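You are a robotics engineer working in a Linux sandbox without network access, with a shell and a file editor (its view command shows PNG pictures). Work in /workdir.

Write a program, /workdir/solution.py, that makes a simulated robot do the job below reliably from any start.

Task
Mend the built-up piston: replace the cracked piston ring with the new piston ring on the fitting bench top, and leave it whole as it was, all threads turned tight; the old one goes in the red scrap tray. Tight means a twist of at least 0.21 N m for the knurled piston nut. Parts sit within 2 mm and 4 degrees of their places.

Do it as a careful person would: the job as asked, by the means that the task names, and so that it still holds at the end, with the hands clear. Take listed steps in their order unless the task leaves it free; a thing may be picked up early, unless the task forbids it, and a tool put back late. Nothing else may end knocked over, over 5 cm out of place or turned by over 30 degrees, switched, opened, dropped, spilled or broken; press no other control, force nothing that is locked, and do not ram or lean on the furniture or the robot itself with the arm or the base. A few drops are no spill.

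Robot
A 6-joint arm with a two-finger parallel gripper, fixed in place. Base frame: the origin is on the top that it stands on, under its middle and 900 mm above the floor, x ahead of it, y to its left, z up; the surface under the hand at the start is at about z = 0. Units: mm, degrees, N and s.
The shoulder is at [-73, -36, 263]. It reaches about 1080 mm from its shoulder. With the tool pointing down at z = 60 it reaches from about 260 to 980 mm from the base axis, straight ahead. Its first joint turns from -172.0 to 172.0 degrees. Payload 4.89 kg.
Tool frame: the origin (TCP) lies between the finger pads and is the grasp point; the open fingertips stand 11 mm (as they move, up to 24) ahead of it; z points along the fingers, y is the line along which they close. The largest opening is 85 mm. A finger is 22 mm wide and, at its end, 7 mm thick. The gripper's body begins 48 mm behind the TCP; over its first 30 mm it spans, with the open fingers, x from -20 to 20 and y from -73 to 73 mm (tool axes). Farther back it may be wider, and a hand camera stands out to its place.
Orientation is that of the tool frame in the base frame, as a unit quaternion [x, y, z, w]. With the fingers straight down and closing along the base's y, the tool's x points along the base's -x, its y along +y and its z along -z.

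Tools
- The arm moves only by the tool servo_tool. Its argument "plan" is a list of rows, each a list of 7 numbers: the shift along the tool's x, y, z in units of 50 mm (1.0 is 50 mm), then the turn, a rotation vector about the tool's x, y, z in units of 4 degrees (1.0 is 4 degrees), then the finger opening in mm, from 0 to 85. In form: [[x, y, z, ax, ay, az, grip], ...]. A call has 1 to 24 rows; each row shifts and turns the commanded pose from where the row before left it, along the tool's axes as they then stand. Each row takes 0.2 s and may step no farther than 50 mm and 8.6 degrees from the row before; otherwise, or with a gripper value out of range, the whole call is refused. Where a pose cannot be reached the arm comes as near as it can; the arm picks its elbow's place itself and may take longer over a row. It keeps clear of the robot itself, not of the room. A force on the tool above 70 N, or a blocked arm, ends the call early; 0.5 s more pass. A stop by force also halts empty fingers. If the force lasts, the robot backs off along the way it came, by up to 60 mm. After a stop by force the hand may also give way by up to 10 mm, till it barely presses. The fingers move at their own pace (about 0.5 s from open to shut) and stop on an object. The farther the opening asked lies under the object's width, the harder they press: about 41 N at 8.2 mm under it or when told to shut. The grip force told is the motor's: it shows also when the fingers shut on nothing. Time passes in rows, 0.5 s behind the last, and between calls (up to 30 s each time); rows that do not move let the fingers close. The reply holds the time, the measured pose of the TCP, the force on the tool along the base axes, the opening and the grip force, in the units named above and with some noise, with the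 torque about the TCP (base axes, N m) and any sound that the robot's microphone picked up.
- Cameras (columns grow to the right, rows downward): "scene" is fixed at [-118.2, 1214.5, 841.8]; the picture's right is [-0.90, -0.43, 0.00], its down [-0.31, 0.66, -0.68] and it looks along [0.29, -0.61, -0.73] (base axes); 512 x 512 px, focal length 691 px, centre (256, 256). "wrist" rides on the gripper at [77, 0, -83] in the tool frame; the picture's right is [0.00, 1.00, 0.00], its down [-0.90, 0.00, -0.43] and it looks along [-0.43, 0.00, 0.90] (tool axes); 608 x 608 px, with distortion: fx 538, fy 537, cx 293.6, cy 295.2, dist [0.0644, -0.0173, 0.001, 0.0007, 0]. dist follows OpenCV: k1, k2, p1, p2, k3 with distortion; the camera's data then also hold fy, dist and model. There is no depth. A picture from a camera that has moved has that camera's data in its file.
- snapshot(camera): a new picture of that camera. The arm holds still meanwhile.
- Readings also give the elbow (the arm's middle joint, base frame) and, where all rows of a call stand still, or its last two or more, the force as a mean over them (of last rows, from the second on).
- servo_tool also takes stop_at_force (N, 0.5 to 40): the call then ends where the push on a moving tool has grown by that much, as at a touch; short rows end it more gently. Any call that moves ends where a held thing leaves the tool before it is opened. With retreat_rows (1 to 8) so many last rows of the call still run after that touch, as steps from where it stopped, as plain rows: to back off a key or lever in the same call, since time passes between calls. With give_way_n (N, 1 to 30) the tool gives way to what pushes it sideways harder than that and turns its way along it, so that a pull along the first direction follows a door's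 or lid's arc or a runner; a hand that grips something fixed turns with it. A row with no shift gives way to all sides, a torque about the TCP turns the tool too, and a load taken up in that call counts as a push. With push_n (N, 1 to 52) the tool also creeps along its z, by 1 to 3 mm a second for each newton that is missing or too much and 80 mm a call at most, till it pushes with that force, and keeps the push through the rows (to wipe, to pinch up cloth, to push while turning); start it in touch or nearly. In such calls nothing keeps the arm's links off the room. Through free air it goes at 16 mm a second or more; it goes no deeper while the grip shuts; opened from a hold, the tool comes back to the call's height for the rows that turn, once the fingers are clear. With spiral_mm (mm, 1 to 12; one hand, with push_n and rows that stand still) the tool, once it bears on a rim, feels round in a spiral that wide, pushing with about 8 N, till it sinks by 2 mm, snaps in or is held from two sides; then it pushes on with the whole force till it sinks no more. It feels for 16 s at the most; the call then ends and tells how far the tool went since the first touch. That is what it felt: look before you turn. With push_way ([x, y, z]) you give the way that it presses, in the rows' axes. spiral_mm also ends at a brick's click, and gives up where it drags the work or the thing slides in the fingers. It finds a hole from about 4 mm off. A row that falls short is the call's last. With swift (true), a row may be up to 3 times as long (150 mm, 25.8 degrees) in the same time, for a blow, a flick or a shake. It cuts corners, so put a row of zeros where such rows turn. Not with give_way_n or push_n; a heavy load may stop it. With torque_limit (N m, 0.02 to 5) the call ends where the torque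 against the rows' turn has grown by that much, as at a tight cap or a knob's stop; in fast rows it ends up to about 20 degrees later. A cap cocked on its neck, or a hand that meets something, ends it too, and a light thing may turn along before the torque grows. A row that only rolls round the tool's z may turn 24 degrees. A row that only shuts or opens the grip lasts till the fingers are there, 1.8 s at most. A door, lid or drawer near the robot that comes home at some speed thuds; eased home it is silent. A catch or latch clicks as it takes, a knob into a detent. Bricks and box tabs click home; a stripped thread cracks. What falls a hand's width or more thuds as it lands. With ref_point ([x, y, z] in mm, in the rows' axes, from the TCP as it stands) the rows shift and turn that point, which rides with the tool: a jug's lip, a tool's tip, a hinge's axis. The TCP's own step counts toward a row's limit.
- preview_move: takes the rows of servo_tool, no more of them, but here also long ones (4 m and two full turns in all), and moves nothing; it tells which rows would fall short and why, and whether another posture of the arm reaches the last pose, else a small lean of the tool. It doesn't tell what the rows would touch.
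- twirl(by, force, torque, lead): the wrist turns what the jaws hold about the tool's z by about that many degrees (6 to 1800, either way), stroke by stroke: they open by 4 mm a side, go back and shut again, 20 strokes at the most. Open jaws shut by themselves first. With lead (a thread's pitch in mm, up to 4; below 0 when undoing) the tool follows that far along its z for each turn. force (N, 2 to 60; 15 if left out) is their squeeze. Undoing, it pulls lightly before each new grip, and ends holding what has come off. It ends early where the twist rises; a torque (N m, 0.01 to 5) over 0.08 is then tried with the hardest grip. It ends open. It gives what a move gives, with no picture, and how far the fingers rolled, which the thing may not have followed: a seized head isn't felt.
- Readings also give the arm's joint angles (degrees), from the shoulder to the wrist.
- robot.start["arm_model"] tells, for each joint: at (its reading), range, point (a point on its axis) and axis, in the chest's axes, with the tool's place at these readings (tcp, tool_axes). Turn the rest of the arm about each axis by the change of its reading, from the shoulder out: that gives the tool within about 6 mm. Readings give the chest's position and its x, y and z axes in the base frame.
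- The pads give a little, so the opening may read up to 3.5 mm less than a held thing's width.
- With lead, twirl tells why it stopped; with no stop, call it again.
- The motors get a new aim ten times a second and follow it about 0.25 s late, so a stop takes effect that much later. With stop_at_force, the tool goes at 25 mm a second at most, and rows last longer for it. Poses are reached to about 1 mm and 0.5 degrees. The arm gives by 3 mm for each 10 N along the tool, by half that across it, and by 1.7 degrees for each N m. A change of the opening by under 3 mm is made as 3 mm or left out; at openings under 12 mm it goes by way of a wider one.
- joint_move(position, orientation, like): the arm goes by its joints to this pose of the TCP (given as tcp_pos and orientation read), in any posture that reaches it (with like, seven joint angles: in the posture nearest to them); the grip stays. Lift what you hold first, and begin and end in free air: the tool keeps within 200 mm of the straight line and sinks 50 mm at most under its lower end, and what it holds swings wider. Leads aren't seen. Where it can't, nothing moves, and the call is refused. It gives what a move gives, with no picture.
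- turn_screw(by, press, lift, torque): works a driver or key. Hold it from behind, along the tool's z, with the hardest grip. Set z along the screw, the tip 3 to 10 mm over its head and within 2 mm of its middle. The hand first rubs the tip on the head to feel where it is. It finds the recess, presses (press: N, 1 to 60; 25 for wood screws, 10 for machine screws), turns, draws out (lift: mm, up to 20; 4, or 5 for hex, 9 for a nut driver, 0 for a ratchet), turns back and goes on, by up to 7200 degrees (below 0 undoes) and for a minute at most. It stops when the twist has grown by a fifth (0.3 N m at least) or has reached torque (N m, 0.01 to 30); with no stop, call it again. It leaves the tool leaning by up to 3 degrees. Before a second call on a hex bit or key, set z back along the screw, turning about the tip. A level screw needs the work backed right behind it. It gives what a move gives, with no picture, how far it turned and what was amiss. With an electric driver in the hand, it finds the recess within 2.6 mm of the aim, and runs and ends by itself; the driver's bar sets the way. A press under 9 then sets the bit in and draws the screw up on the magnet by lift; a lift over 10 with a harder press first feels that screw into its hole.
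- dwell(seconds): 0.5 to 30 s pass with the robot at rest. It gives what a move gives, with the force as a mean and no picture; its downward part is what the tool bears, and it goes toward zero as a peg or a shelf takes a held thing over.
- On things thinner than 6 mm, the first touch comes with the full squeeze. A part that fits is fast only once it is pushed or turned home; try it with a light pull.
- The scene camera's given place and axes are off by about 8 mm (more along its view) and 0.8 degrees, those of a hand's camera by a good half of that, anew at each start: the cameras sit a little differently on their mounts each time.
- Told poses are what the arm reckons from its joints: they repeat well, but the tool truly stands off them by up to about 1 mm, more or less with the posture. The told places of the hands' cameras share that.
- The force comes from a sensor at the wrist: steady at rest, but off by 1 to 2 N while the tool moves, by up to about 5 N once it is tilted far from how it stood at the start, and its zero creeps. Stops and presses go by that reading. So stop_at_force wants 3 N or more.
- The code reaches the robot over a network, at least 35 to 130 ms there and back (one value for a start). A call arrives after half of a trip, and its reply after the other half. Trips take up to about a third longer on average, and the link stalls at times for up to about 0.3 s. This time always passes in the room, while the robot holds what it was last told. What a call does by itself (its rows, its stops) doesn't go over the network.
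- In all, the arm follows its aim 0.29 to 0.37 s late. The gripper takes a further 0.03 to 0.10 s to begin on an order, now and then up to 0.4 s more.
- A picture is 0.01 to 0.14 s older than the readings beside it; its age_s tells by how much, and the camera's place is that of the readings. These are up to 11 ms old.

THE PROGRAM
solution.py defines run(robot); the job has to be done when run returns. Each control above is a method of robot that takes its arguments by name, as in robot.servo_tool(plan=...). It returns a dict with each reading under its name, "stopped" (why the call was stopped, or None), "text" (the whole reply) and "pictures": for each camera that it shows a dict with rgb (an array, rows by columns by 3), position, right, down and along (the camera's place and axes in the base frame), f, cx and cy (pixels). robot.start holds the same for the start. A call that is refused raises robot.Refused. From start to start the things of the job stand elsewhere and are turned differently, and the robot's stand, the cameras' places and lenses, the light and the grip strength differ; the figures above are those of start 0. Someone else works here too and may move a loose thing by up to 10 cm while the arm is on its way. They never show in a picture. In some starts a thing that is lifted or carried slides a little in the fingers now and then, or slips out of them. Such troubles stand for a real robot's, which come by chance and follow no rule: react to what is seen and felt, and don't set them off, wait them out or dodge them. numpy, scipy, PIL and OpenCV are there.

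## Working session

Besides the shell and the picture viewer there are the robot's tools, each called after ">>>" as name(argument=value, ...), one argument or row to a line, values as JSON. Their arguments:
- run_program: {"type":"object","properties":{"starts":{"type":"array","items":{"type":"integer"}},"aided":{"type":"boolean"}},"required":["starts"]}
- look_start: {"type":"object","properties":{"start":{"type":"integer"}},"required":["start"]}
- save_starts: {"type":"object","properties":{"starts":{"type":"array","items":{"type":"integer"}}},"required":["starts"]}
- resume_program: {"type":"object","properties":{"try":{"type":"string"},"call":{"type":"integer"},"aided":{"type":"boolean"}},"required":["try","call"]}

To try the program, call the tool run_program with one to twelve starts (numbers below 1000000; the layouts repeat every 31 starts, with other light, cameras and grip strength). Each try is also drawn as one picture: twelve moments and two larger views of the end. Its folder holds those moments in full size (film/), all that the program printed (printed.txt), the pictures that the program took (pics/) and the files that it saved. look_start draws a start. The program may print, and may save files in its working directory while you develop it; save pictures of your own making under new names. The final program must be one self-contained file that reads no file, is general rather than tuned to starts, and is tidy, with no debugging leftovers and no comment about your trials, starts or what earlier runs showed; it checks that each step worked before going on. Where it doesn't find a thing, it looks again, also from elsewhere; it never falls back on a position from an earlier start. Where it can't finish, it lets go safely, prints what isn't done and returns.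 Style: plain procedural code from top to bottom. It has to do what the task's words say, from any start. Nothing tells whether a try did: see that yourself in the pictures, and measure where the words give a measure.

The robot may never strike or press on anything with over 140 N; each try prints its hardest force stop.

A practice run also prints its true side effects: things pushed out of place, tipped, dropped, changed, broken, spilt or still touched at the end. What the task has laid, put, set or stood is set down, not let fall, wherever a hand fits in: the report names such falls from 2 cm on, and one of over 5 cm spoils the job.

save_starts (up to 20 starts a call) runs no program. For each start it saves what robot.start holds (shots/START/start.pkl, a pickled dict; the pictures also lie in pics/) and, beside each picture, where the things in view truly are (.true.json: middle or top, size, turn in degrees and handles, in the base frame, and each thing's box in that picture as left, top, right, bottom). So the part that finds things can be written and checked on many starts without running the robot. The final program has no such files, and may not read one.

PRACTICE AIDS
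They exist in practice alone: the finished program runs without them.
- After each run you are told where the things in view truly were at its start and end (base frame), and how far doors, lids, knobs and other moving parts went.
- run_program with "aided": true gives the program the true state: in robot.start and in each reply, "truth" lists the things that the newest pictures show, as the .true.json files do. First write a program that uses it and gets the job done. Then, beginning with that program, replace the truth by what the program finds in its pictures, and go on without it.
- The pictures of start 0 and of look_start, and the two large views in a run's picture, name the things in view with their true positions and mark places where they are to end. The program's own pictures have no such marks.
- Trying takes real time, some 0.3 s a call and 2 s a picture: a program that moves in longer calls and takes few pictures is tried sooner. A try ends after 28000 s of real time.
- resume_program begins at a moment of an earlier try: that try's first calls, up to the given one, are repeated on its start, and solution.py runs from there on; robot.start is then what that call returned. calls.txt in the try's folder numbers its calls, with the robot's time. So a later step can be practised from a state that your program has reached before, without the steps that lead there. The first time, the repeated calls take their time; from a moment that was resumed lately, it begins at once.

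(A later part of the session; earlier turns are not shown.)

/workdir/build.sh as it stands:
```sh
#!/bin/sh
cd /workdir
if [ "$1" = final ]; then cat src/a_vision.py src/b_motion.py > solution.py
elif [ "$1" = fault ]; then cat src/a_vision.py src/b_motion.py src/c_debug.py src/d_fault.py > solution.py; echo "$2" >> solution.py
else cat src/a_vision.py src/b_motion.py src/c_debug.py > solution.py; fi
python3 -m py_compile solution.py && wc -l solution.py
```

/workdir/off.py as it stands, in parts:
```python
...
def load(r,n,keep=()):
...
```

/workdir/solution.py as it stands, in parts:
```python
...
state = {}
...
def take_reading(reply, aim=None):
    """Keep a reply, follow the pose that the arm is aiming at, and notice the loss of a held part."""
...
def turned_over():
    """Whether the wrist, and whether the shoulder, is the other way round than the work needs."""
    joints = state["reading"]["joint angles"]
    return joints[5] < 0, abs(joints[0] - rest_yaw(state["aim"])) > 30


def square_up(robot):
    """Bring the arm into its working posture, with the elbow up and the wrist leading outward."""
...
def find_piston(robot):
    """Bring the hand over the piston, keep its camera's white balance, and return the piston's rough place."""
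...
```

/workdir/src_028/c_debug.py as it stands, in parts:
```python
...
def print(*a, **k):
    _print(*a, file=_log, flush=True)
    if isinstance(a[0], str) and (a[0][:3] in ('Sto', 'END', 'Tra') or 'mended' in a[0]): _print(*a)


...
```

```bash
cd /workdir && cat src/a_vision.py
```

```text
"""Replace the cracked ring of a built-up piston and build the piston up again.

Lengths are in mm, angles in degrees, and places in the robot's base frame.
The place of a part is the middle of its underside.
"""
import cv2
import numpy as np
from scipy.optimize import least_squares
from scipy.spatial import cKDTree
from scipy.spatial.transform import Rotation

UP = np.array([0.0, 0.0, 1.0])

# An edge is a circle (radius, height, wall, face) between a wall that looks outward (1) or inward (-1) and a face
# that looks up (1) or down (-1). "face" is a circle on the part's top, "seat" the part's height on the piston, and
# "margin" how far the fingertips stay above its underside.
RING = dict(width=60.3, height=7, margin=1.6, colour="grey", face=(28.2, 7),
            edges=[(30.15, 7, 1, 1), (26.25, 7, -1, 1), (30.25, 0, 1, -1), (26.3, 0, -1, -1)])
PARTS = {
    "nut": dict(width=27.5, height=13, margin=2.5, seat=104, colour="brass", face=(9.7, 13),
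                edges=[(13.45, 13, 1, 1), (5.9, 13, 0, 1), (13.75, 0, 1, -1), (5.9, 0, 0, -1)]),
    "follower": dict(width=60, height=10, margin=2.0, seat=94, colour="grey", face=(22, 8),
                     edges=[(29.8, 8, 1, 1), (14.9, 10, 0, 1), (5.6, 10, 0, 1), (29.8, 0, 1, -1), (5.6, 0, 0, -1)]),
    "sound ring": dict(RING, seat=87),
    "spacer": dict(width=59, height=10, margin=2.5, seat=77, colour="bronze", face=(28, 10),
                   edges=[(29.4, 10, 1, 1), (26.4, 10, -1, 1), (29.55, 0, 1, -1), (26.45, 0, -1, -1)]),
    "cracked ring": dict(RING, seat=70, colour="brown"),
    "new ring": dict(RING, seat=70),
}
# Shapes and ranges of tilt for parts that have fallen over; edges with no face stand for the ridges of the knurl.
KNURL = [(13.6, height, 1, 0) for height in (2.5, 6.5, 10.5)]
OVERTURNED = {"nut": [(dict(PARTS["nut"], edges=PARTS["nut"]["edges"] + KNURL), 55, 90)],
              "follower": [(PARTS["follower"], 150, 180)]}
WHOLE_PISTON = dict(colour="grey", face=(22, 102),
                    edges=[(29.8, 102, 1, 1), (13.55, 117, 1, 1), (5.9, 117, 0, 1), (29.8, 94, 1, -1)])
HUB_TOP, STUD_TOP, THREAD_START, PITCH = 94.0, 119.0, 113.2, 1.5
PISTON_COLUMNS = [(31, 69), (25, HUB_TOP), (5, STUD_TOP)]
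TRAY_HALF, TRAY_RIM, TRAY_FLOOR = np.array([65.0, 55.0]), 26.0, 4.0
WOOD = np.array([1.175, 1.0, 0.755])
TIGHT = 0.32

FIRST_JOINT = np.array([60.0, 0.0])
HAND_BOXES = [((-21, -74, -80), (21, 74, -35)), ((-46, -46, -250), (46, 46, -76)), ((0, -45, -150), (105, 45, -62))]
CAMERA_DOWN, CAMERA_UP = -38, 56
TRAVEL, OVERVIEW = 155.0, 290.0

state = {}


# ---------------------------------------------------------------- pictures

def unit(vector):
    return vector / np.maximum(np.linalg.norm(vector, axis=-1, keepdims=True), 1e-9)


def at(xy, z):
    return np.array([xy[0], xy[1], z], float)


def heading(angle):
    return np.stack([np.cos(np.radians(angle)), np.sin(np.radians(angle))], -1)


def soft(value, edge, width):
    return 0.5 + 0.5 * np.tanh((value - edge) / width)


def white_balance(rgb):
    """Gains that take out a camera's colour cast, judged by the bench's wood: the warmest of the light colours."""
    colours = rgb[::4, ::4].reshape(-1, 3) + 1
    colours = colours[colours.sum(1) >= np.percentile(colours.sum(1), 30)]
    warmth = colours[:, 0] / colours[:, 2]
    gains = WOOD / np.median(colours[warmth >= np.percentile(warmth, 70)], 0)
    return (gains / gains.min()).astype(np.float32)


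def make_view(picture, on_hand):
    """A picture in true colours with its camera's data, and colour channels in which edges are sought."""
    rgb = np.asarray(picture["rgb"], np.float32)
    gains = state["gains"] if on_hand and "gains" in state else white_balance(rgb)
    mix = np.array([[0.33, 0.34, 0.33], [1.5, -1.5, 0.0], [0.0, 1.5, -1.5]], np.float32)
    channels = cv2.GaussianBlur(20.4 * np.sqrt(rgb + 8) @ mix.T, (0, 0), 0.8)
    return dict(picture, rgb=np.minimum(gains * rgb, 255), gains=gains, on_hand=on_hand, channels=channels,
                clear=np.ones(rgb.shape[:2], np.float32))


def camera_of(view):
    """Place and axes of a view's camera, with the error of the hand camera's mount taken out."""
    place = np.array(view["position"], float)
    axes = np.array([view["right"], view["down"], view["along"]], float).T
    if not view["on_hand"]:
        return place, axes
    mount = state["mount"]
    return place + axes @ mount[:3], axes @ Rotation.from_rotvec(mount[3:], degrees=True).as_matrix()


def project(view, points):
    place, axes = camera_of(view)
    local = (points - place) @ axes
    depth = np.maximum(local[..., 2], 1.0)
    x, y = np.clip(local[..., 0] / depth, -1.5, 1.5), np.clip(local[..., 1] / depth, -1.5, 1.5)
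    k1, k2, p1, p2, k3 = view.get("dist", [0] * 5)
    rr = x * x + y * y
    radial = 1 + rr * (k1 + rr * (k2 + rr * k3))
    u = x * radial + 2 * p1 * x * y + p2 * (rr + 2 * x * x)
    v = y * radial + p1 * (rr + 2 * y * y) + 2 * p2 * x * y
    return np.stack([view["f"] * u + view["cx"], view.get("fy", view["f"]) * v + view["cy"]], -1)


def sample(image, pixels):
    """The image's values at any array of pixel places; zero outside it."""
    flat = pixels.reshape(-1, 2).astype(np.float32)
    padded = np.concatenate([flat, np.zeros((-len(flat) % 1024, 2), np.float32)]).reshape(-1, 1024, 2)
    values = cv2.remap(image, padded, None, cv2.INTER_LINEAR)
    return values.reshape(-1, *image.shape[2:])[:len(flat)].reshape(pixels.shape[:-1] + image.shape[2:])


def level_grid(centre, z, reach, step):
    offsets = np.arange(-round(reach / step), round(reach / step) + 1) * step
    x, y = np.meshgrid(centre[0] + offsets, centre[1] + offsets)
    return np.stack([x, y, np.full_like(x, z)], -1)


def circle(place, normal, radius, height, count):
    """Points round a part's axis, and the outward direction at each; place and normal may be arrays."""
    place, normal = np.asarray(place, float)[..., None, :], np.asarray(normal, float)[..., None, :]
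    second = unit(np.cross(normal, [1.0, 0.0, 0.01]))
    turn = heading(np.arange(count) * 360.0 / count)
    outward = turn[:, :1] * np.cross(second, normal) + turn[:, 1:] * second
    return place + height * normal + radius * outward, outward


def depth_of(shape, normal):
    """How far the lowest point of a shape lies under its middle."""
    return shape["edges"][0][0] * np.hypot(normal[..., 0], normal[..., 1]) + shape["height"] / 2 * abs(normal[..., 2])


def blank_out(view, points, margin):
    """Mark the outline of these points as hiding what lies behind."""
    hull = cv2.convexHull(project(view, points).reshape(-1, 2).round().astype(np.int32))
    cv2.fillConvexPoly(view["clear"], hull, 0)
    cv2.polylines(view["clear"], [hull], True, 0, 2 * margin + 1)


def tints(rgb):
    """Colours as redness, yellowness and brightness."""
    total = rgb.sum(-1) + 15
    return (rgb[..., 0] - rgb[..., 1]) / total, (rgb[..., 1] - rgb[..., 2]) / total, total


def colour_match(rgb, colour):
    """How well colours fit a name, from 0 to 1."""
    redness, yellowness, total = tints(rgb)
    if colour == "grey":
        return soft(-np.hypot(redness - state["grey"][0], yellowness - state["grey"][1]), -0.06, 0.02)
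    if colour == "blue":
        return soft(-(redness + yellowness), 0.04, 0.04)
    if colour == "red":
        return soft(redness - 1.5 * np.maximum(yellowness, 0), 0.07, 0.03) * soft(total, 60, 20)
    if colour == "bronze":
        return soft(redness, 0.085, 0.03) * soft(yellowness, 0.06, 0.03)
    if colour == "brown":
        return soft(redness, 0.04, 0.03) * soft(-total, -330, 60)
    return np.maximum(soft(yellowness, 0.1, 0.04), soft(total, 680, 30))


# ---------------------------------------------------------------- finding things

def piston_guesses(view):
    """Places on the bench where a view from the side shows the piston on its blue stand, best first."""
    place, _ = camera_of(view)
    grid = level_grid((0, 0), 0, 950, 3.0)
    pixels = project(view, grid + 29.5 * unit(at(place, 0) - grid) + 82 * UP)
    bronze = sample(colour_match(view["rgb"], "bronze"), pixels)
    feet = grid[(bronze > 0.3) & (np.linalg.norm(grid, axis=-1) > 300)]
    if not len(feet):
        return []
    bearing = np.degrees(np.arctan2(place[1] - feet[:, 1], place[0] - feet[:, 0]))[:, None]
    score = np.ones(len(feet))
    for colour, radius, z, spread in (("bronze", 29.5, 82, 55), ("grey", 30, 99, 55), ("grey", 23, 102, 110),
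                                      ("brass", 12, 112, 50), ("blue", 22, 22, 40), ("blue", 36, 8, 70)):
        flat = feet[:, None, :2] + radius * heading(bearing + np.linspace(-spread, spread, 7))
        points = np.concatenate([flat, np.full(flat.shape[:2] + (1,), z)], -1)
        score *= 0.03 + sample(colour_match(view["rgb"], colour), project(view, points)).mean(1)
    guesses = []
    while len(guesses) < 3 and score.max() > 0.01:
        best = feet[score.argmax(), :2]
        guesses.append(best)
        score[np.linalg.norm(feet[:, :2] - best, axis=1) < 100] = 0
    return guesses


def visible(view, points, pixels):
    """Whether points are in the picture, and hidden neither by the hand nor by the piston."""
    clear = sample(view["clear"], pixels) > 0.99
    eye, _ = camera_of(view)
    for radius, top in PISTON_COLUMNS if "axis" in state else []:
        start = points[..., :2] - state["axis"]
        run = (eye[:2] - points[..., :2]) * (np.maximum(top - points[..., 2:], 0) / (eye[2] - points[..., 2:]))
        share = np.clip(-(start * run).sum(-1) / ((run * run).sum(-1) + 1e-9), 0, 1)
        clear &= (np.linalg.norm(start + share[..., None] * run, axis=-1) > radius) | (points[..., 2] > top)
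    return clear


def facing(view, points, outward, normal, wall, face):
    """Whether the wall or the face beside points of an edge is turned to the eye."""
    to_eye = unit(camera_of(view)[0] - points)
    return np.maximum(wall * (to_eye * outward).sum(-1), face * (to_eye * normal[..., None, :]).sum(-1)) > 0.12


def edge_evidence(view, shape, places, normals, width=1.0, least_seen=0.75):
    """For each pose, the share of the shape's outline along which the picture shows an edge."""
    shown, seen, whole = 0, 0, 0
    for radius, height, wall, face in shape["edges"]:
        points, outward = circle(places, normals, radius, height, 36)
        pixels = project(view, points)
        if face:
            along = width * unit(np.roll(pixels, 1, -2) - np.roll(pixels, -1, -2))
        else:
            along = width * unit(project(view, points + 0.5 * normals[..., None, :]) - pixels)
        across = along[..., ::-1] * [1, -1]
        rise, drift = (((sample(view["channels"], pixels + way) - sample(view["channels"], pixels - way)) ** 2).sum(-1)
                       for way in (across, along))
        weight = np.sqrt(radius) * facing(view, points, outward, normals, wall, face)
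        clear = weight * visible(view, points, pixels)
        shown = shown + (clear * rise / (rise + 12.0 ** 2 * width + 3 * drift)).sum(-1)
        seen, whole = seen + clear.sum(-1), whole + weight.sum(-1)
    return shown / np.maximum(seen, least_seen * whole)


def edge_points(view, shape, place, normal, reach):
    """The strongest edge within `reach` pixels of each point of the shape's outline."""
    steps = np.arange(-reach, reach + 0.01, 0.2)
    found = []
    for radius, height, wall, face in shape["edges"]:
        points, outward = circle(place, normal, radius, height, 72)
        pixels = project(view, points)
        along = unit(project(view, points + 0.5 * np.cross(normal, outward)) - pixels)
        across = np.stack([along[:, 1], -along[:, 0]], -1)
        line = pixels[:, None] + steps[:, None] * across[:, None]
        inner, outer = (sample(view["channels"], line + side * across[:, None]) for side in (-0.7, 0.7))
        strength = np.linalg.norm(outer - inner, axis=-1)
        peak = (strength * np.exp(-0.25 * (steps / reach) ** 2)).argmax(1)
        near_peak = abs(steps - steps[peak, None]) < 1.1
        weights = near_peak * np.maximum(strength - 0.8 * strength[np.arange(72), peak, None], 0)
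        shift = (weights * steps).sum(1) / (weights.sum(1) + 1e-9)
        shown = visible(view, points, pixels) & facing(view, points, outward, normal, wall, face)
        trust = abs(face) * shown * (abs(steps[peak]) < reach - 0.1) * np.minimum(strength.max(1) / 15.0, 1.0)
        found.append((pixels + shift[:, None] * across, across * trust[:, None]))
    return found


def edge_misfit(view, shape, place, normal, found):
    return np.concatenate([((project(view, circle(place, normal, radius, height, 72)[0]) - pixels) * across).sum(1)
                           for (radius, height, _, _), (pixels, across) in zip(shape["edges"], found)])


def fit_pose(views, shape, place, normal, leeway, reaches=(3.0, 2.0, 1.6)):
    """Fit the shape's outline to the views; leeway is how far x, y, z and the lean may be expected to be off."""
    scale = np.array([*leeway[:3], np.radians(leeway[3]), np.radians(leeway[3])])
    sideways = circle(np.zeros(3), normal, 1, 0, 4)[1][:2]

    def pose(change):
        return place + change[:3] * scale[:3], unit(normal + (change[3:] * scale[3:]) @ sideways)

    change = np.zeros(5)
    for reach in reaches:
        found = [edge_points(view, shape, *pose(change), reach) for view in views]
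        change = least_squares(lambda c: np.concatenate([robust(edge_misfit(view, shape, *pose(c), edges))
                                                         for view, edges in zip(views, found)] + [c]), change).x
    return pose(change)


def robust(misfit):
    return np.sign(misfit) * 0.6 * np.sqrt(np.log1p((misfit / 0.6) ** 2))


def face_match(view, shape, places, normals):
    """For each pose, how well the top face has the shape's colour."""
    points, _ = circle(places, normals, *shape["face"], 24)
    pixels = project(view, points)
    clear = visible(view, points, pixels)
    return (clear * colour_match(sample(view["rgb"], pixels), shape["colour"])).sum(-1) / np.maximum(clear.sum(-1), 8)


def likeness(views, shape, places, normals, width=1.0, least_seen=0.75):
    return np.mean([edge_evidence(view, shape, places, normals, width, least_seen)
                    * (0.5 + 0.5 * face_match(view, shape, places, normals)) for view in views], 0)


def search_pose(views, shape, places, normals, spans, least_seen=0.75):
    """The likeliest pose near one guess or many, as (likeness, place, normal).

    The rows of spans are the changes of place and normal by which a guess may be off.
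    """
    random = np.random.default_rng(0)
    poses = np.hstack([places, normals])
    if poses.ndim == 1:
        poses = poses + (random.uniform(-1, 1, (2500, len(spans))) * random.uniform(0.2, 1.2, (2500, 1))) @ spans
    for width, scatter in ((3.5, 0.2), (2.5, 0.15), (2.0, 0.08), (1.5, 0.04), (1.0, 0.02), (1.0, 0.0)):
        best = poses[np.argsort(-likeness(views, shape, poses[:, :3], unit(poses[:, 3:]), width, least_seen))[:40]]
        poses = np.concatenate([best, np.repeat(best, 20, 0) + random.normal(0, scatter, (800, len(spans))) @ spans])
    leeway = 2, 2, 2, 4 if spans[:, 3:].any() else 0.01
    place, normal = fit_pose(views, shape, best[0, :3], unit(best[0, 3:]), leeway, (2.0, 1.6))
    return float(likeness(views, shape, place, normal, 1.0, least_seen)), place, normal


def find_level(view, shape, centre, z, reach):
    """Things of this shape that lie level at height z near the centre, as (evidence, place), best first."""
    eye, _ = camera_of(view)
    top = shape["edges"][0][1]
    step = max(np.linalg.norm(at(centre, z + top) - eye) / view["f"], 0.45)
    grid = level_grid(centre, z + top, reach + 34, step)
    votes = np.zeros(grid.shape[:2], np.float32)
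    for radius, height, _, _ in (edge for edge in shape["edges"] if edge[3] > 0):
        pixels = np.concatenate([project(view, strip + (height - top) * UP).astype(np.float32)
                                 for strip in np.array_split(grid, 16)])
        image = sample(view["channels"], pixels)
        clear = cv2.erode(sample(view["clear"], pixels), np.ones((5, 5))) > 0.99
        dx, dy = cv2.Sobel(image, -1, 1, 0) / 4, cv2.Sobel(image, -1, 0, 1) / 4
        xx, xy, yy = (dx * dx).sum(-1) * clear, (dx * dy).sum(-1) * clear, (dy * dy).sum(-1) * clear
        for c, s in heading(np.arange(20) * 9.0).astype(np.float32):
            radial = np.maximum(c * c * xx + 2 * c * s * xy + s * s * yy, 0)
            vote = np.sqrt(radius) * radial / (radial + 14.0 ** 2 + 3 * np.maximum(xx + yy - radial, 0))
            shift = round(s * radius / step), round(c * radius / step)
            votes += np.roll(vote, shift, (0, 1)) + np.roll(vote, (-shift[0], -shift[1]), (0, 1))
    x, y = grid[:1, :, 0], grid[:, :1, 1]
    votes[np.hypot(x - centre[0], y - centre[1]) > reach] = 0
    things = []
    for _ in range(7):
        if votes.max() <= 0:
            break
        peak = grid.reshape(-1, 3)[votes.argmax()]
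        votes[np.hypot(x - peak[0], y - peak[1]) < 9] = 0
        place, _ = fit_pose([view], shape, at(peak, z), UP, (3, 3, 0.01, 0.01), (2.0, 1.6))
        things.append((float(likeness([view], shape, place, UP)), place))
    return sorted(things, key=lambda thing: -thing[0])


def yellowest(view, centre, floor, reach):
    """The place near the centre, on a floor of this height, that looks most like brass."""
    grid = level_grid(centre, floor + 12, reach, 2.0)
    pixels = project(view, grid)
    yellowness = tints(sample(view["rgb"], pixels))[1] * visible(view, grid, pixels)
    return at(grid.reshape(-1, 3)[cv2.blur(yellowness, (9, 9), borderType=cv2.BORDER_CONSTANT).argmax()], floor)


def find_tray(view, centre, reach):
    """The red tray near the centre, as (fit, middle, direction of its long side)."""
    step = 2.0
    grid = level_grid(centre, 0.75 * TRAY_RIM, reach + 100, step)
    pixels = project(view, grid)
    clear = sample(view["clear"], pixels) > 0.99
    red = (clear * (2 * sample(colour_match(view["rgb"], "red"), pixels) - 1)).astype(np.float32)
    offsets = level_grid((0, 0), 0, 100, step)[..., :2]
    best = (0.0, centre, 0.0)
    for angle in np.arange(0, 180, 3.0):
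        beyond = (np.abs(offsets @ heading(np.array([angle, angle + 90])).T) - TRAY_HALF).max(-1)
        pattern = np.where(beyond < 0, 1.0, -1.0 * (beyond < 14)).astype(np.float32)
        fit = cv2.matchTemplate(red, pattern / np.abs(pattern).sum(), cv2.TM_CCORR)
        row, column = np.unravel_index(fit.argmax(), fit.shape)
        if fit.max() > best[0]:
            best = (fit.max(), grid[row + len(offsets) // 2, column + len(offsets) // 2, :2], angle)
    return best


def bench_cover(view, grid):
    """Which points of a grid on the bench the view shows, and which of them show bare wood."""
    pixels = project(view, grid)
    redness, yellowness, total = tints(sample(cv2.GaussianBlur(view["rgb"], (0, 0), 1.5), pixels))
    seen = visible(view, grid, pixels)
    likely = seen & (yellowness > 0.02) & (np.linalg.norm(grid - grid.mean((0, 1)), axis=-1) < 160)
    if not likely.any():
        return seen, likely
    wood = (yellowness > 0.4 * np.median(yellowness[likely])) & (total > 0.45 * np.median(total[likely]))
    wood &= seen & (redness < 0.13)
    size = round(18 / np.linalg.norm(grid[0, 1] - grid[0, 0])) | 1
    disc = cv2.getStructuringElement(cv2.MORPH_ELLIPSE, (size, size))
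    return seen, seen & (cv2.morphologyEx((~wood).astype(np.uint8), cv2.MORPH_OPEN, disc) == 0)
```

```bash
cd /workdir && cat src/c_debug.py && tail -20 solution.py && cat sq.py && ls runs | tail -15
```

```text
# ---------------------------------------------------------------- DEV ONLY
import pickle, time, traceback
np.set_printoptions(precision=2, suppress=True, linewidth=220)
_dev = dict(n=0, calls=0, depth=0, truth=[])
_print = print
_log = open('log.txt', 'w')
def print(*a, **k):
    _print(*a, file=_log, flush=True)
    if isinstance(a[0], str) and (a[0][:3] in ('Sto', 'END', 'Tra') or 'mended' in a[0]): _print(*a)


def _fmt(x):
    if isinstance(x, dict): return '{}'
    if isinstance(x, (float, np.floating)): return '%.2f' % x
    if isinstance(x, np.ndarray): return str(x.round(2)) if x.size < 10 else 'arr'
    if isinstance(x, (tuple, list)): return '(' + ', '.join(_fmt(y) for y in x[:4]) + ')'
    if callable(x) or isinstance(x, _Robot): return ''
    return str(x)


def _trace(name, enter=False, args=True):
    f = globals()[name]
    def g(*a, **k):
        head = name + '(' + (' '.join(_fmt(x) for x in a if _fmt(x) not in ('', '{}', '({})')) if args else '') + ')'
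        if enter: print('  ' * _dev['depth'] + '>', head, 't=%.0f call=%d' % (state['reading']['t'], _dev['calls']))
        _dev['depth'] += 1
        try: r = f(*a, **k)
        finally: _dev['depth'] -= 1
        extra = ''
        if name == 'measure_hold' and state['held']: extra = 'hold ' + _fmt(state['hold'])
        if name == 'pick_up': extra = 'w %.1f f %.0f' % (state['reading']['gripper_width'], state['reading']['gripper_force'])
        if name == 'calibrate': extra = 'mount ' + _fmt(state['mount'])
        if not enter or r is not None: print('  ' * _dev['depth'] + ' ', head, '->', _fmt(r), extra, '#%d' % (_dev['n'] - 1))
        return r
    globals()[name] = g


for _n in ('bring', 'survey', 'screw_on', 'pick_up', 'put_on_bench', 'put_on_piston', 'put_in_tray', 'start_thread', 'tighten', 'withdraw'): _trace(_n, True)
for _n in ('search_pose', 'calibrate', 'best_approach'): _trace(_n, args=False)
for _n in ('find_tray', 'level_on_bench', 'examine', 'measure_hold', 'meet_nut', 'free_spot', 'set_down', 'find_piston', 'slide_down', 'nut_lifts'): _trace(_n)


class _Robot:
    def __init__(self, robot):
        self.robot, self.start, self.Refused = robot, robot.start, robot.Refused

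    def __getattr__(self, name):
        def call(**k):
            r = getattr(self.robot, name)(**k)
            _dev['calls'] += 1
            if name == 'snapshot':
                keep = {key: (value if key != 'reading' else {a: b for a, b in value.items() if a not in ('pictures', 'arm_model')}) for key, value in state.items() if key != 'clutter'}
                pic = dict(list(r['pictures'].values())[0]); pic.pop('rgb')
                pickle.dump(dict(pic=pic, state=keep, truth=r.get('truth'), call=_dev['calls']), open('s%03d.pkl' % _dev['n'], 'wb'))
                if 'clutter' in state: np.save('clutter.npy', state['clutter'])
                _dev['n'] += 1
            elif r['stopped'] or (state['held'] and r['gripper_force'] < 8) or name == 'twirl' or 'push_n' in k or state['opening'] == 0:
                held = held_pose()[0] if state['held'] else None
                state_before = state['reading']; state['reading'] = r
                held = held_pose()[0] if state['held'] else None
                state['reading'] = state_before
                print('  ' * _dev['depth'] + '   .', name, {a: b for a, b in k.items() if a != 'plan'}, 't', r['t'], r['tcp_pos'], 'part', _fmt(held), 'F', r['contact_force'], 'Tz', r['wrist_torque'][2], 'w', r['gripper_width'], r['gripper_force'], 'j7', r['joint angles'][-1], (r['stopped'] or '').replace('stopped in row ', 'STOP').replace(': the force on the tool', '')[:45], [l for l in r['text'].split('\n') if 'sound' in l or 'hear' in l or 'rolled' in l] or '')
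            return r
        return call


_run = run
def run(robot):
    try: _run(_Robot(robot))
    except Exception: print(traceback.format_exc())
    print('END t', state['reading']['t'], 'calls', _dev['calls'], 'pics', _dev['n'], 'cpu', time.process_time())
        print(f"Stopped: {trouble}. Not done: {'; '.join(to_do)}.")
    withdraw(robot)

def run(robot):
    state.clear()
    state.update(mount=np.zeros(6), grey=(0.01, 0.005), held=None, opening=85.0)
    take_reading(robot.start)
    base, roll = robot.start['joint angles'][0], robot.start['joint angles'][6]
    def to(goal):
        for n in range(4):
            t = state['reading']['t']
            try: swing_joints(robot, goal, 1)
            except robot.Refused as e: print('refused', e); continue
            if abs(np.array(state['reading']['joint angles']) - goal).max() < 12: return str(n) + '/%.1f' % (state['reading']['t'] - t)
        return 'X'
    for (a2, a4), (db, j2, j4) in (((-35, 40), (45, -20, 40)), ((-35, 40), (75, -17, 42)), ((-45, 50), (90, -15, 45))):
        out = []
        for k in range(4):
            out.append((to([base + k, a2, 0, a4, a2 + a4, 90, roll + k]), to([base + k + db, j2, 0, j4, j2 + j4, 90, roll + k + db])))
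        print(db, out)
import pickle,glob,numpy as np
np.set_printoptions(precision=0,suppress=True,linewidth=200)
exec(open('src/a_vision.py').read()+open('src/b_motion.py').read())
def chain(model,joints):
    out=[]
    for k in range(8):
        p=np.array(model['point'][k] if k<7 else model['tcp'])
        for c,pt,a in list(zip(joints-model['at'],model['point'],model['axis']))[:k][::-1]:
            p=pt+Rotation.from_rotvec(c*np.array(a),degrees=True).apply(p-pt)
        out.append(p+[0,0,263])
    return np.array(out)
class R:
    def joint_move(s,position,orientation,like):
        a=np.array(state['reading']['joint angles']); b=np.array(like); C=np.array([chain(s.start['arm_model'],j) for j in np.linspace(a,b,30)])
        T=C[:,-1]; d=unit(T[-1]-T[0]); dev=np.linalg.norm(np.cross(T-T[0],d),axis=1).max()
        wall=(C[...,:2]@[-.707,.707]).max(0); mast=np.linalg.norm(C[...,:2]-[-170,0],axis=-1).min(0)
        print('   ->',b,np.array(position),'dev %.0f'%dev,'to wall',260-wall[[3,4,5,7]],'mast',mast[[3,4,5,7]],'top %.0f'%C[...,2].max(),'low tcp %.0f'%T[:,2].min())
        return dict(tcp_pos=position,orientation=orientation,stopped=None,**{'joint angles':like})
for s in (3049,4046,4050):
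    r=R(); r.start=pickle.load(open(f'shots/{s}/start.pkl','rb')); state.clear(); state.update(held=None); take_reading(r.start); print(s,r.start['tcp_pos'],r.start['joint angles'],turned_over())
    square_up(r); print('   aim',state['aim'])
035_start3035
035_start3055
035_start3071
035_start3084
035_start3085
035_start3105
035_start3110
042_start3049
042_start3055
042_start4046
042_start4050
043_start3055
044_start4046
044_start4050
044_start4076
```

```bash
cd /workdir && ./build.sh final && cat >> solution.py <<'EOF'


def run(robot):
    state.clear()
    state.update(mount=np.zeros(6), grey=(0.01, 0.005), held=None, opening=85.0)
    take_reading(robot.start)
    J = lambda: np.round(state['reading']['joint angles']).astype(int).tolist()
    print('start', J(), turned_over())
    try:
        square_up(robot)
        print('squared', J(), state['reading']['t'])
        p = find_piston(robot)
        print('piston', p.round(), J(), turned_over())
    except (Stuck, robot.Refused) as e:
        print('TROUBLE', e, J())
EOF
python3 -m py_compile solution.py
```

```text
1247 solution.py
```

>>> run_program(
  starts=[3027,3049,3055,3111,4045,4046,4050],
  aided=true,
)

```text
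start 3027: the program ran to its end; ended at 20 s after 12 calls; force stops 0; side effects: none; picture: runs/045_start3027/film.png
truly, at the start (base frame, mm): piston ring middle [396.0, 117.0, 4.0], turned 122.0 degrees; bronze spacer ring middle [576.0, 301.0, 82.0], turned 45.0 degrees; piston ring middle [576.0, 301.0, 91.0], turned 45.0 degrees; piston follower middle [576.0, 301.0, 99.0], turned 45.0 degrees; knurled piston nut middle [576.0, 301.0, 110.0], turned 45.0 degrees; cracked piston ring middle [576.0, 301.0, 74.0], turned 45.0 degrees; scrap tray top [784.0, 425.0, 4.0], turned 71.0 degrees; ear defenders middle [137.0, 485.0, 418.0], turned -135.0 degrees; flat screwdriver middle [-68.0, 296.0, 404.0], turned 97.0 degrees
truly, at the end (base frame, mm): piston ring middle [396.0, 117.0, 4.0], turned 122.0 degrees; bronze spacer ring middle [576.0, 301.0, 82.0], turned 45.0 degrees; piston ring middle [576.0, 301.0, 91.0], turned 45.0 degrees; piston follower middle [576.0, 301.0, 99.0], turned 45.0 degrees; knurled piston nut middle [576.0, 301.0, 110.0], turned 45.0 degrees; cracked piston ring middle [576.0, 301.0, 74.0], turned 45.0 degrees; scrap tray top [784.0, 425.0, 4.0], turned 71.0 degrees; red scrap tray middle [784.0, 425.0, 13.0], turned 71.0 degrees; ink pad middle [357.0, 478.0, 8.0], turned 45.0 degrees; rubber stamp middle [448.0, 570.0, 39.0], turned 45.0 degrees; second fitting bench drawer middle [640.0, 382.0, -122.0], slid to 0.0 (shut 0.0, open 445.0)
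truly, parts that move: second fitting bench drawer slides from 0 (shut) to 445 (open) mm: 0 at the start, 0 to 0 on the way, 0 at the end
start [-125, -90, 0, 93, 2, 90, -125] (False, np.True_)
squared [-35, -15, 0, 45, 30, 90, 0] 12.9
piston [571. 302.] [14, 16, 0, 94, 111, 90, 0] (False, np.False_)

start 3049: the program ran to its end; ended at 15 s after 10 calls; force stops 0; side effects: none; picture: runs/045_start3049/film.png
truly, at the start (base frame, mm): piston ring middle [525.0, 80.0, 4.0], turned -117.0 degrees; bronze spacer ring middle [574.0, 302.0, 82.0], turned 45.0 degrees; piston ring middle [574.0, 302.0, 91.0], turned 45.0 degrees; piston follower middle [574.0, 302.0, 99.0], turned 45.0 degrees; knurled piston nut middle [574.0, 302.0, 110.0], turned 45.0 degrees; cracked piston ring middle [574.0, 302.0, 74.0], turned 45.0 degrees; scrap tray top [758.0, 454.0, 4.0], turned 52.0 degrees
truly, at the end (base frame, mm): piston ring middle [525.0, 80.0, 4.0], turned -117.0 degrees; bronze spacer ring middle [574.0, 302.0, 82.0], turned 45.0 degrees; piston ring middle [574.0, 302.0, 91.0], turned 45.0 degrees; piston follower middle [574.0, 302.0, 99.0], turned 45.0 degrees; knurled piston nut middle [574.0, 302.0, 110.0], turned 45.0 degrees; cracked piston ring middle [574.0, 302.0, 74.0], turned 45.0 degrees; scrap tray top [758.0, 454.0, 4.0], turned 52.0 degrees; ink pad middle [355.0, 479.0, 8.0], turned 45.0 degrees; rubber stamp middle [447.0, 571.0, 39.0], turned 45.0 degrees; red scrap tray middle [758.0, 454.0, 13.0], turned 52.0 degrees; job card middle [235.0, 359.0, 0.0], turned 51.0 degrees; pipe wrench middle [329.0, 690.0, 341.0], turned -26.0 degrees; second fitting bench drawer middle [639.0, 383.0, -122.0], slid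 to 0.0 (shut 0.0, open 445.0); ear defenders middle [136.0, 486.0, 418.0], turned -135.0 degrees
truly, parts that move: second fitting bench drawer slides from 0 (shut) to 445 (open) mm: 0 at the start, 0 to 0 on the way, 0 at the end
start [4, 27, 0, 61, 268, -90, -175] (True, np.False_)
squared [5, 27, 0, 62, 89, 90, 0] 11.1
piston [573. 294.] [20, 12, 0, 100, 112, 90, 0] (False, np.False_)

start 3055: the program ran to its end; ended at 7 s after 6 calls; force stops 0; side effects: none; picture: runs/045_start3055/film.png
truly, at the start (base frame, mm): piston ring middle [490.0, 411.0, 4.0], turned -111.0 degrees; bronze spacer ring middle [646.0, 372.0, 82.0], turned 45.0 degrees; piston ring middle [646.0, 372.0, 91.0], turned 45.0 degrees; piston follower middle [646.0, 372.0, 99.0], turned 45.0 degrees; knurled piston nut middle [646.0, 372.0, 110.0], turned 45.0 degrees; cracked piston ring middle [646.0, 372.0, 74.0], turned 45.0 degrees; scrap tray top [801.0, 569.0, 4.0], turned 24.0 degrees
truly, at the end (base frame, mm): piston ring middle [490.0, 411.0, 4.0], turned -111.0 degrees; bronze spacer ring middle [646.0, 372.0, 82.0], turned 45.0 degrees; piston ring middle [646.0, 372.0, 91.0], turned 45.0 degrees; piston follower middle [646.0, 372.0, 99.0], turned 45.0 degrees; knurled piston nut middle [646.0, 372.0, 110.0], turned 45.0 degrees; cracked piston ring middle [646.0, 372.0, 74.0], turned 45.0 degrees; scrap tray top [801.0, 569.0, 4.0], turned 24.0 degrees
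start [-142, -90, 0, 94, 3, 90, -143] (False, np.True_)
TROUBLE it found no way there; nothing moved [-143, -35, 0, 40, 5, 90, 0]

start 3111: the program ran to its end; ended at 21 s after 12 calls; force stops 0; side effects: none; picture: runs/045_start3111/film.png
truly, at the start (base frame, mm): piston ring middle [527.0, 79.0, 4.0], turned -117.0 degrees; bronze spacer ring middle [576.0, 301.0, 82.0], turned 45.0 degrees; piston ring middle [576.0, 301.0, 91.0], turned 45.0 degrees; piston follower middle [576.0, 301.0, 99.0], turned 45.0 degrees; knurled piston nut middle [576.0, 301.0, 110.0], turned 45.0 degrees; cracked piston ring middle [576.0, 301.0, 74.0], turned 45.0 degrees; scrap tray top [760.0, 453.0, 4.0], turned 52.0 degrees
truly, at the end (base frame, mm): piston ring middle [527.0, 79.0, 4.0], turned -117.0 degrees; bronze spacer ring middle [576.0, 301.0, 82.0], turned 45.0 degrees; piston ring middle [576.0, 301.0, 91.0], turned 45.0 degrees; piston follower middle [576.0, 301.0, 99.0], turned 45.0 degrees; knurled piston nut middle [576.0, 301.0, 110.0], turned 45.0 degrees; cracked piston ring middle [576.0, 301.0, 74.0], turned 45.0 degrees; scrap tray top [760.0, 453.0, 4.0], turned 52.0 degrees; ink pad middle [357.0, 478.0, 8.0], turned 45.0 degrees; red scrap tray middle [760.0, 453.0, 13.0], turned 52.0 degrees; rubber stamp middle [448.0, 570.0, 39.0], turned 45.0 degrees; job card middle [236.0, 358.0, 0.0], turned 51.0 degrees; second fitting bench drawer middle [640.0, 382.0, -122.0], slid to 0.0 (shut 0.0, open 445.0)
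truly, parts that move: second fitting bench drawer slides from 0 (shut) to 445 (open) mm: 0 at the start, 0 to 0 on the way, 0 at the end
start [-142, -90, 0, 94, 3, 90, -142] (False, np.True_)
squared [-52, -15, 0, 45, 30, 90, 0] 13.1
piston [575. 306.] [17, 11, 0, 101, 112, 90, 0] (False, np.False_)

start 4045: the program ran to its end; ended at 22 s after 13 calls; force stops 0; side effects: none; picture: runs/045_start4045/film.png
truly, at the start (base frame, mm): piston ring middle [373.0, 303.0, 4.0], turned 116.0 degrees; bronze spacer ring middle [540.0, 266.0, 82.0], turned 45.0 degrees; piston ring middle [540.0, 266.0, 91.0], turned 45.0 degrees; piston follower middle [540.0, 266.0, 99.0], turned 45.0 degrees; knurled piston nut middle [540.0, 266.0, 110.0], turned 45.0 degrees; cracked piston ring middle [540.0, 266.0, 74.0], turned 45.0 degrees; scrap tray top [702.0, 304.0, 4.0], turned 66.0 degrees
truly, at the end (base frame, mm): piston ring middle [373.0, 303.0, 4.0], turned 116.0 degrees; bronze spacer ring middle [540.0, 266.0, 82.0], turned 45.0 degrees; piston ring middle [540.0, 266.0, 91.0], turned 45.0 degrees; piston follower middle [540.0, 266.0, 99.0], turned 45.0 degrees; knurled piston nut middle [540.0, 266.0, 110.0], turned 45.0 degrees; cracked piston ring middle [540.0, 266.0, 74.0], turned 45.0 degrees; scrap tray top [702.0, 304.0, 4.0], turned 66.0 degrees; red scrap tray middle [702.0, 304.0, 13.0], turned 66.0 degrees; ink pad middle [321.0, 442.0, 8.0], turned 45.0 degrees; rubber stamp middle [413.0, 534.0, 39.0], turned 45.0 degrees
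start [-147, -90, 0, 94, 3, 90, -147] (False, np.True_)
squared [-57, -15, 0, 45, 30, 90, 0] 14.6
piston [541. 265.] [14, 11, 0, 102, 113, 90, 0] (False, np.False_)

start 4046: the program ran to its end; ended at 9 s after 7 calls; force stops 0; side effects: none; picture: runs/045_start4046/film.png
truly, at the start (base frame, mm): piston ring middle [425.0, 345.0, 4.0], turned -78.0 degrees; bronze spacer ring middle [645.0, 373.0, 82.0], turned 45.0 degrees; piston ring middle [645.0, 373.0, 91.0], turned 45.0 degrees; piston follower middle [645.0, 373.0, 99.0], turned 45.0 degrees; knurled piston nut middle [645.0, 373.0, 110.0], turned 45.0 degrees; cracked piston ring middle [645.0, 373.0, 74.0], turned 45.0 degrees; scrap tray top [752.0, 549.0, 4.0], turned 47.0 degrees; job card middle [305.0, 430.0, 0.0], turned 51.0 degrees
truly, at the end (base frame, mm): piston ring middle [425.0, 345.0, 4.0], turned -78.0 degrees; bronze spacer ring middle [645.0, 373.0, 82.0], turned 45.0 degrees; piston ring middle [645.0, 373.0, 91.0], turned 45.0 degrees; piston follower middle [645.0, 373.0, 99.0], turned 45.0 degrees; knurled piston nut middle [645.0, 373.0, 110.0], turned 45.0 degrees; cracked piston ring middle [645.0, 373.0, 74.0], turned 45.0 degrees; scrap tray top [752.0, 549.0, 4.0], turned 47.0 degrees
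start [-122, -90, 0, 78, -12, 90, -122] (False, np.True_)
TROUBLE it found no way there; nothing moved [-153, -27, 0, 35, 8, 88, -31]

start 4050: the program ran to its end; ended at 9 s after 7 calls; force stops 0; side effects: none; picture: runs/045_start4050/film.png
truly, at the start (base frame, mm): piston ring middle [396.0, 117.0, 4.0], turned 122.0 degrees; bronze spacer ring middle [576.0, 301.0, 82.0], turned 45.0 degrees; piston ring middle [576.0, 301.0, 91.0], turned 45.0 degrees; piston follower middle [576.0, 301.0, 99.0], turned 45.0 degrees; knurled piston nut middle [576.0, 301.0, 110.0], turned 45.0 degrees; cracked piston ring middle [576.0, 301.0, 74.0], turned 45.0 degrees; scrap tray top [784.0, 425.0, 4.0], turned 71.0 degrees
truly, at the end (base frame, mm): piston ring middle [396.0, 117.0, 4.0], turned 122.0 degrees; bronze spacer ring middle [576.0, 301.0, 82.0], turned 45.0 degrees; piston ring middle [576.0, 301.0, 91.0], turned 45.0 degrees; piston follower middle [576.0, 301.0, 99.0], turned 45.0 degrees; knurled piston nut middle [576.0, 301.0, 110.0], turned 45.0 degrees; cracked piston ring middle [576.0, 301.0, 74.0], turned 45.0 degrees; scrap tray top [784.0, 425.0, 4.0], turned 71.0 degrees
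start [-154, -90, 0, 94, 3, 90, -155] (False, np.True_)
TROUBLE it found no way there; nothing moved [-155, -35, 0, 40, 5, 90, 0]
```

```bash
cd /workdir && for s in 3055 4046 3027; do echo == $s; cut -c1-330 runs/045_start$s/calls.txt; done; python3 sq.py; python3 - <<'EOF'
import pickle
s=pickle.load(open('/workdir/shots/4046/start.pkl','rb'))
print(s['arm_model'])
print(s['text'])
EOF
```

```text
== 3055
1 1.4 s joint_move
2 2.9 s joint_move
3 4.3 s joint_move
4 5.7 s joint_move
5 7.1 s joint_move
== 4046
1 2.3 s joint_move
2 3.6 s joint_move
3 5.0 s joint_move
4 6.4 s joint_move
5 7.8 s joint_move
6 8.9 s joint_move
== 3027
1 1.4 s joint_move
2 2.8 s joint_move
3 4.3 s joint_move
4 5.7 s joint_move
5 7.1 s joint_move
6 8.3 s joint_move
7 9.9 s joint_move
8 11.4 s joint_move
9 12.9 s joint_move
10 17.8 s servo_tool
11 19.9 s servo_tool
12 20.0 s snapshot
3049 [533.4, 172.4, 409.1] [4.5, 27.4, 0.0, 61.1, 268.4, -90.1, -175.3] (True, np.False_)
   -> [   4.   27.    0.   61.  238.  -64. -146.] [430. 270. 512.] dev 15 to wall [424. 679. 582. 375.] mast [425. 817. 825. 659.] top 651 low tcp 409
   -> [   4.   27.    0.   61.  208.  -39. -117.] [438. 355. 662.] dev 17 to wall [424. 679. 582. 321.] mast [425. 817. 825. 658.] top 706 low tcp 512
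   -> [  4.  27.   0.  61. 178. -13. -88.] [561. 412. 751.] dev 18 to wall [424. 679. 582. 321.] mast [425. 817. 825. 705.] top 751 low tcp 662
   -> [  4.  27.   0.  61. 178.  13. -88.] [669. 420. 751.] dev 6 to wall [424. 679. 582. 367.] mast [425. 817. 825. 840.] top 751 low tcp 751
   -> [  4.  27.   0.  61. 148.  39. -58.] [799. 384. 662.] dev 18 to wall [424. 679. 582. 438.] mast [425. 817. 825. 940.] top 751 low tcp 662
   -> [  4.  27.   0.  61. 118.  64. -29.] [820. 301. 512.] dev 17 to wall [424. 679. 582. 556.] mast [ 425.  817.  825. 1036.] top 706 low tcp 512
   -> [ 4. 27.  0. 61. 88. 90.  0.] [733. 189. 409.] dev 15 to wall [424. 679. 582. 629.] mast [425. 817. 825. 924.] top 651 low tcp 409
   aim [733. 189. 409.   4.   0.  -0.   1.]
4046 [386.6, 275.3, 400.8] [-121.8, -90.5, 0.0, 78.5, -11.9, 89.9, -121.8] (False, np.True_)
   -> [-122.  -79.    0.   71.   -9.   90.  -97.] [371. 250. 487.] dev 2 to wall [212. 194. 317. 341.] mast [576. 631. 682. 597.] top 729 low tcp 401
   -> [-122.  -68.    0.   63.   -5.   90.  -73.] [346. 211. 569.] dev 2 to wall [214. 201. 324. 347.] mast [554. 588. 642. 559.] top 811 low tcp 487
   -> [-122.  -57.    0.   55.   -2.   90.  -49.] [314. 159. 643.] dev 2 to wall [219. 211. 335. 358.] mast [519. 531. 591. 511.] top 885 low tcp 569
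   -> [-122.  -46.    0.   48.    2.   90.  -24.] [275.  96. 708.] dev 2 to wall [228. 225. 349. 372.] mast [473. 463. 531. 457.] top 950 low tcp 643
   -> [-122.  -35.    0.   40.    5.   90.    0.] [230.  24. 760.] dev 2 to wall [239. 242. 365. 388.] mast [417. 388. 467. 402.] top 1002 low tcp 708
   -> [-122.  -20.    0.   40.   20.   90.    0.] [ 125. -145.  789.] dev 7 to wall [254. 261. 385. 408.] mast [335. 242. 355. 331.] top 1031 low tcp 760
   -> [-92. -18.   0.  42.  23.  90.   0.] [ 188. -125.  784.] dev 3 to wall [216. 307. 415. 453.] mast [276. 235. 355. 331.] top 1031 low tcp 784
   -> [-62. -17.   0.  43.  27.  90.   0.] [249. -71. 779.] dev 4 to wall [188. 322. 393. 483.] mast [210. 237. 364. 381.] top 1026 low tcp 778
   -> [-32. -15.   0.  45.  30.  90.   0.] [287.  17. 771.] dev 6 to wall [186. 356. 356. 453.] mast [154. 266. 374. 427.] top 1020 low tcp 771
   aim [287.  17. 771. -32.  -0.  -0.   1.]
4050 [389.7, 8.5, 409.4] [-154.5, -90.4, 0.0, 93.9, 3.4, 90.0, -154.6] (False, np.True_)
   -> [-154.  -81.    0.   85.    4.   90. -129.] [384.   6. 477.] dev 1 to wall [449. 441. 560. 527.] mast [636. 611. 645. 554.] top 719 low tcp 409
   -> [-154.  -72.    0.   76.    4.   90. -103.] [368.  -2. 544.] dev 1 to wall [444. 435. 554. 521.] mast [621. 594. 629. 538.] top 786 low tcp 477
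   -> [-154.  -63.    0.   67.    4.   90.  -77.] [342. -14. 607.] dev 1 to wall [435. 425. 545. 512.] mast [595. 566. 603. 512.] top 849 low tcp 544
   -> [-154.  -53.    0.   58.    4.   90.  -52.] [308. -30. 665.] dev 1 to wall [423. 413. 532. 499.] mast [559. 529. 568. 479.] top 907 low tcp 607
   -> [-154.  -44.    0.   49.    5.   90.  -26.] [266. -50. 716.] dev 1 to wall [408. 397. 517. 483.] mast [515. 483. 526. 439.] top 958 low tcp 665
   -> [-154.  -35.    0.   40.    5.   90.    0.] [217. -74. 760.] dev 1 to wall [390. 379. 499. 465.] mast [464. 430. 478. 394.] top 1002 low tcp 716
   -> [-154.  -20.    0.   40.   20.   90.    0.] [  38. -159.  789.] dev 7 to wall [358. 313. 432. 399.] mast [368. 243. 320. 262.] top 1031 low tcp 760
   -> [-132.  -19.    0.   41.   22.   90.    0.] [  84. -174.  786.] dev 2 to wall [302. 309. 432. 399.] mast [341. 227. 320. 262.] top 1031 low tcp 786
   -> [-110.  -18.    0.   42.   25.   90.    0.] [ 140. -175.  782.] dev 2 to wall [254. 310. 437. 442.] mast [303. 224. 336. 308.] top 1028 low tcp 782
   -> [-87. -16.   0.  44.  28.  90.   0.] [ 202. -155.  777.] dev 3 to wall [219. 325. 438. 483.] mast [260. 227. 353. 356.] top 1024 low tcp 777
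   -> [-64. -15.   0.  45.  30.  90.   0.] [ 261. -110.  771.] dev 3 to wall [201. 353. 428. 512.] mast [215. 248. 371. 403.] top 1019 low tcp 771
   aim [ 261. -110.  771.  -64.    0.   -0.    1.]
{'at': [-121.79, -90.48, 0.0, 78.51, -11.89, 89.89, -121.85], 'range': [[-170.0, 170.0], [-95.0, 112.0], [0.0, 0.0], [2.0, 164.0], [-66.0, 273.0], [-170.0, 170.0], [-175.0, 175.0]], 'point': [[60.0, 0.0, 0.0], [177.3, -72.7, 0.0], [177.3, -72.7, 0.0], [289.8, 357.5, -3.5], [332.7, 426.6, 380.0], [440.6, 359.7, 380.0], [388.0, 274.5, 280.1]], 'axis': [[0.0, 0.0, 1.0], [0.85, -0.5268, 0.0], [0.0, 0.0, 0.0], [0.85, -0.5268, 0.0], [-0.85, 0.5268, 0.0], [0.5268, 0.85, -0.0014], [0.0009, -0.0022, -1.0]], 'slides': [False, False, False, False, False, False, False], 'tcp': [388.1, 274.2, 138.1], 'tool_axes': [[-1.0, -0.0009, -0.0009], [-0.0009, 1.0, -0.0022], [0.0009, -0.0022, -1.0]]}
t: 0.0
tcp_pos: [386.6, 275.3, 400.8]
orientation: [0.0, 1.0, -0.001, 0.0]
contact_force: [0.0, 0.0, 0.0]
wrist_torque: [0.0, 0.0, 0.0]
gripper_width: 85.2
gripper_force: 0.1
joint angles: [-121.8, -90.5, 0.0, 78.5, -11.9, 89.9, -121.8]
elbow: [287.8, 359.1, 259.8]
chest position: [-1.7, 1.2, 263.1]
chest axes: [[1.0, -0.0007, 0.0], [0.0007, 1.0, 0.0], [0.0, 0.0, 1.0]]
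```

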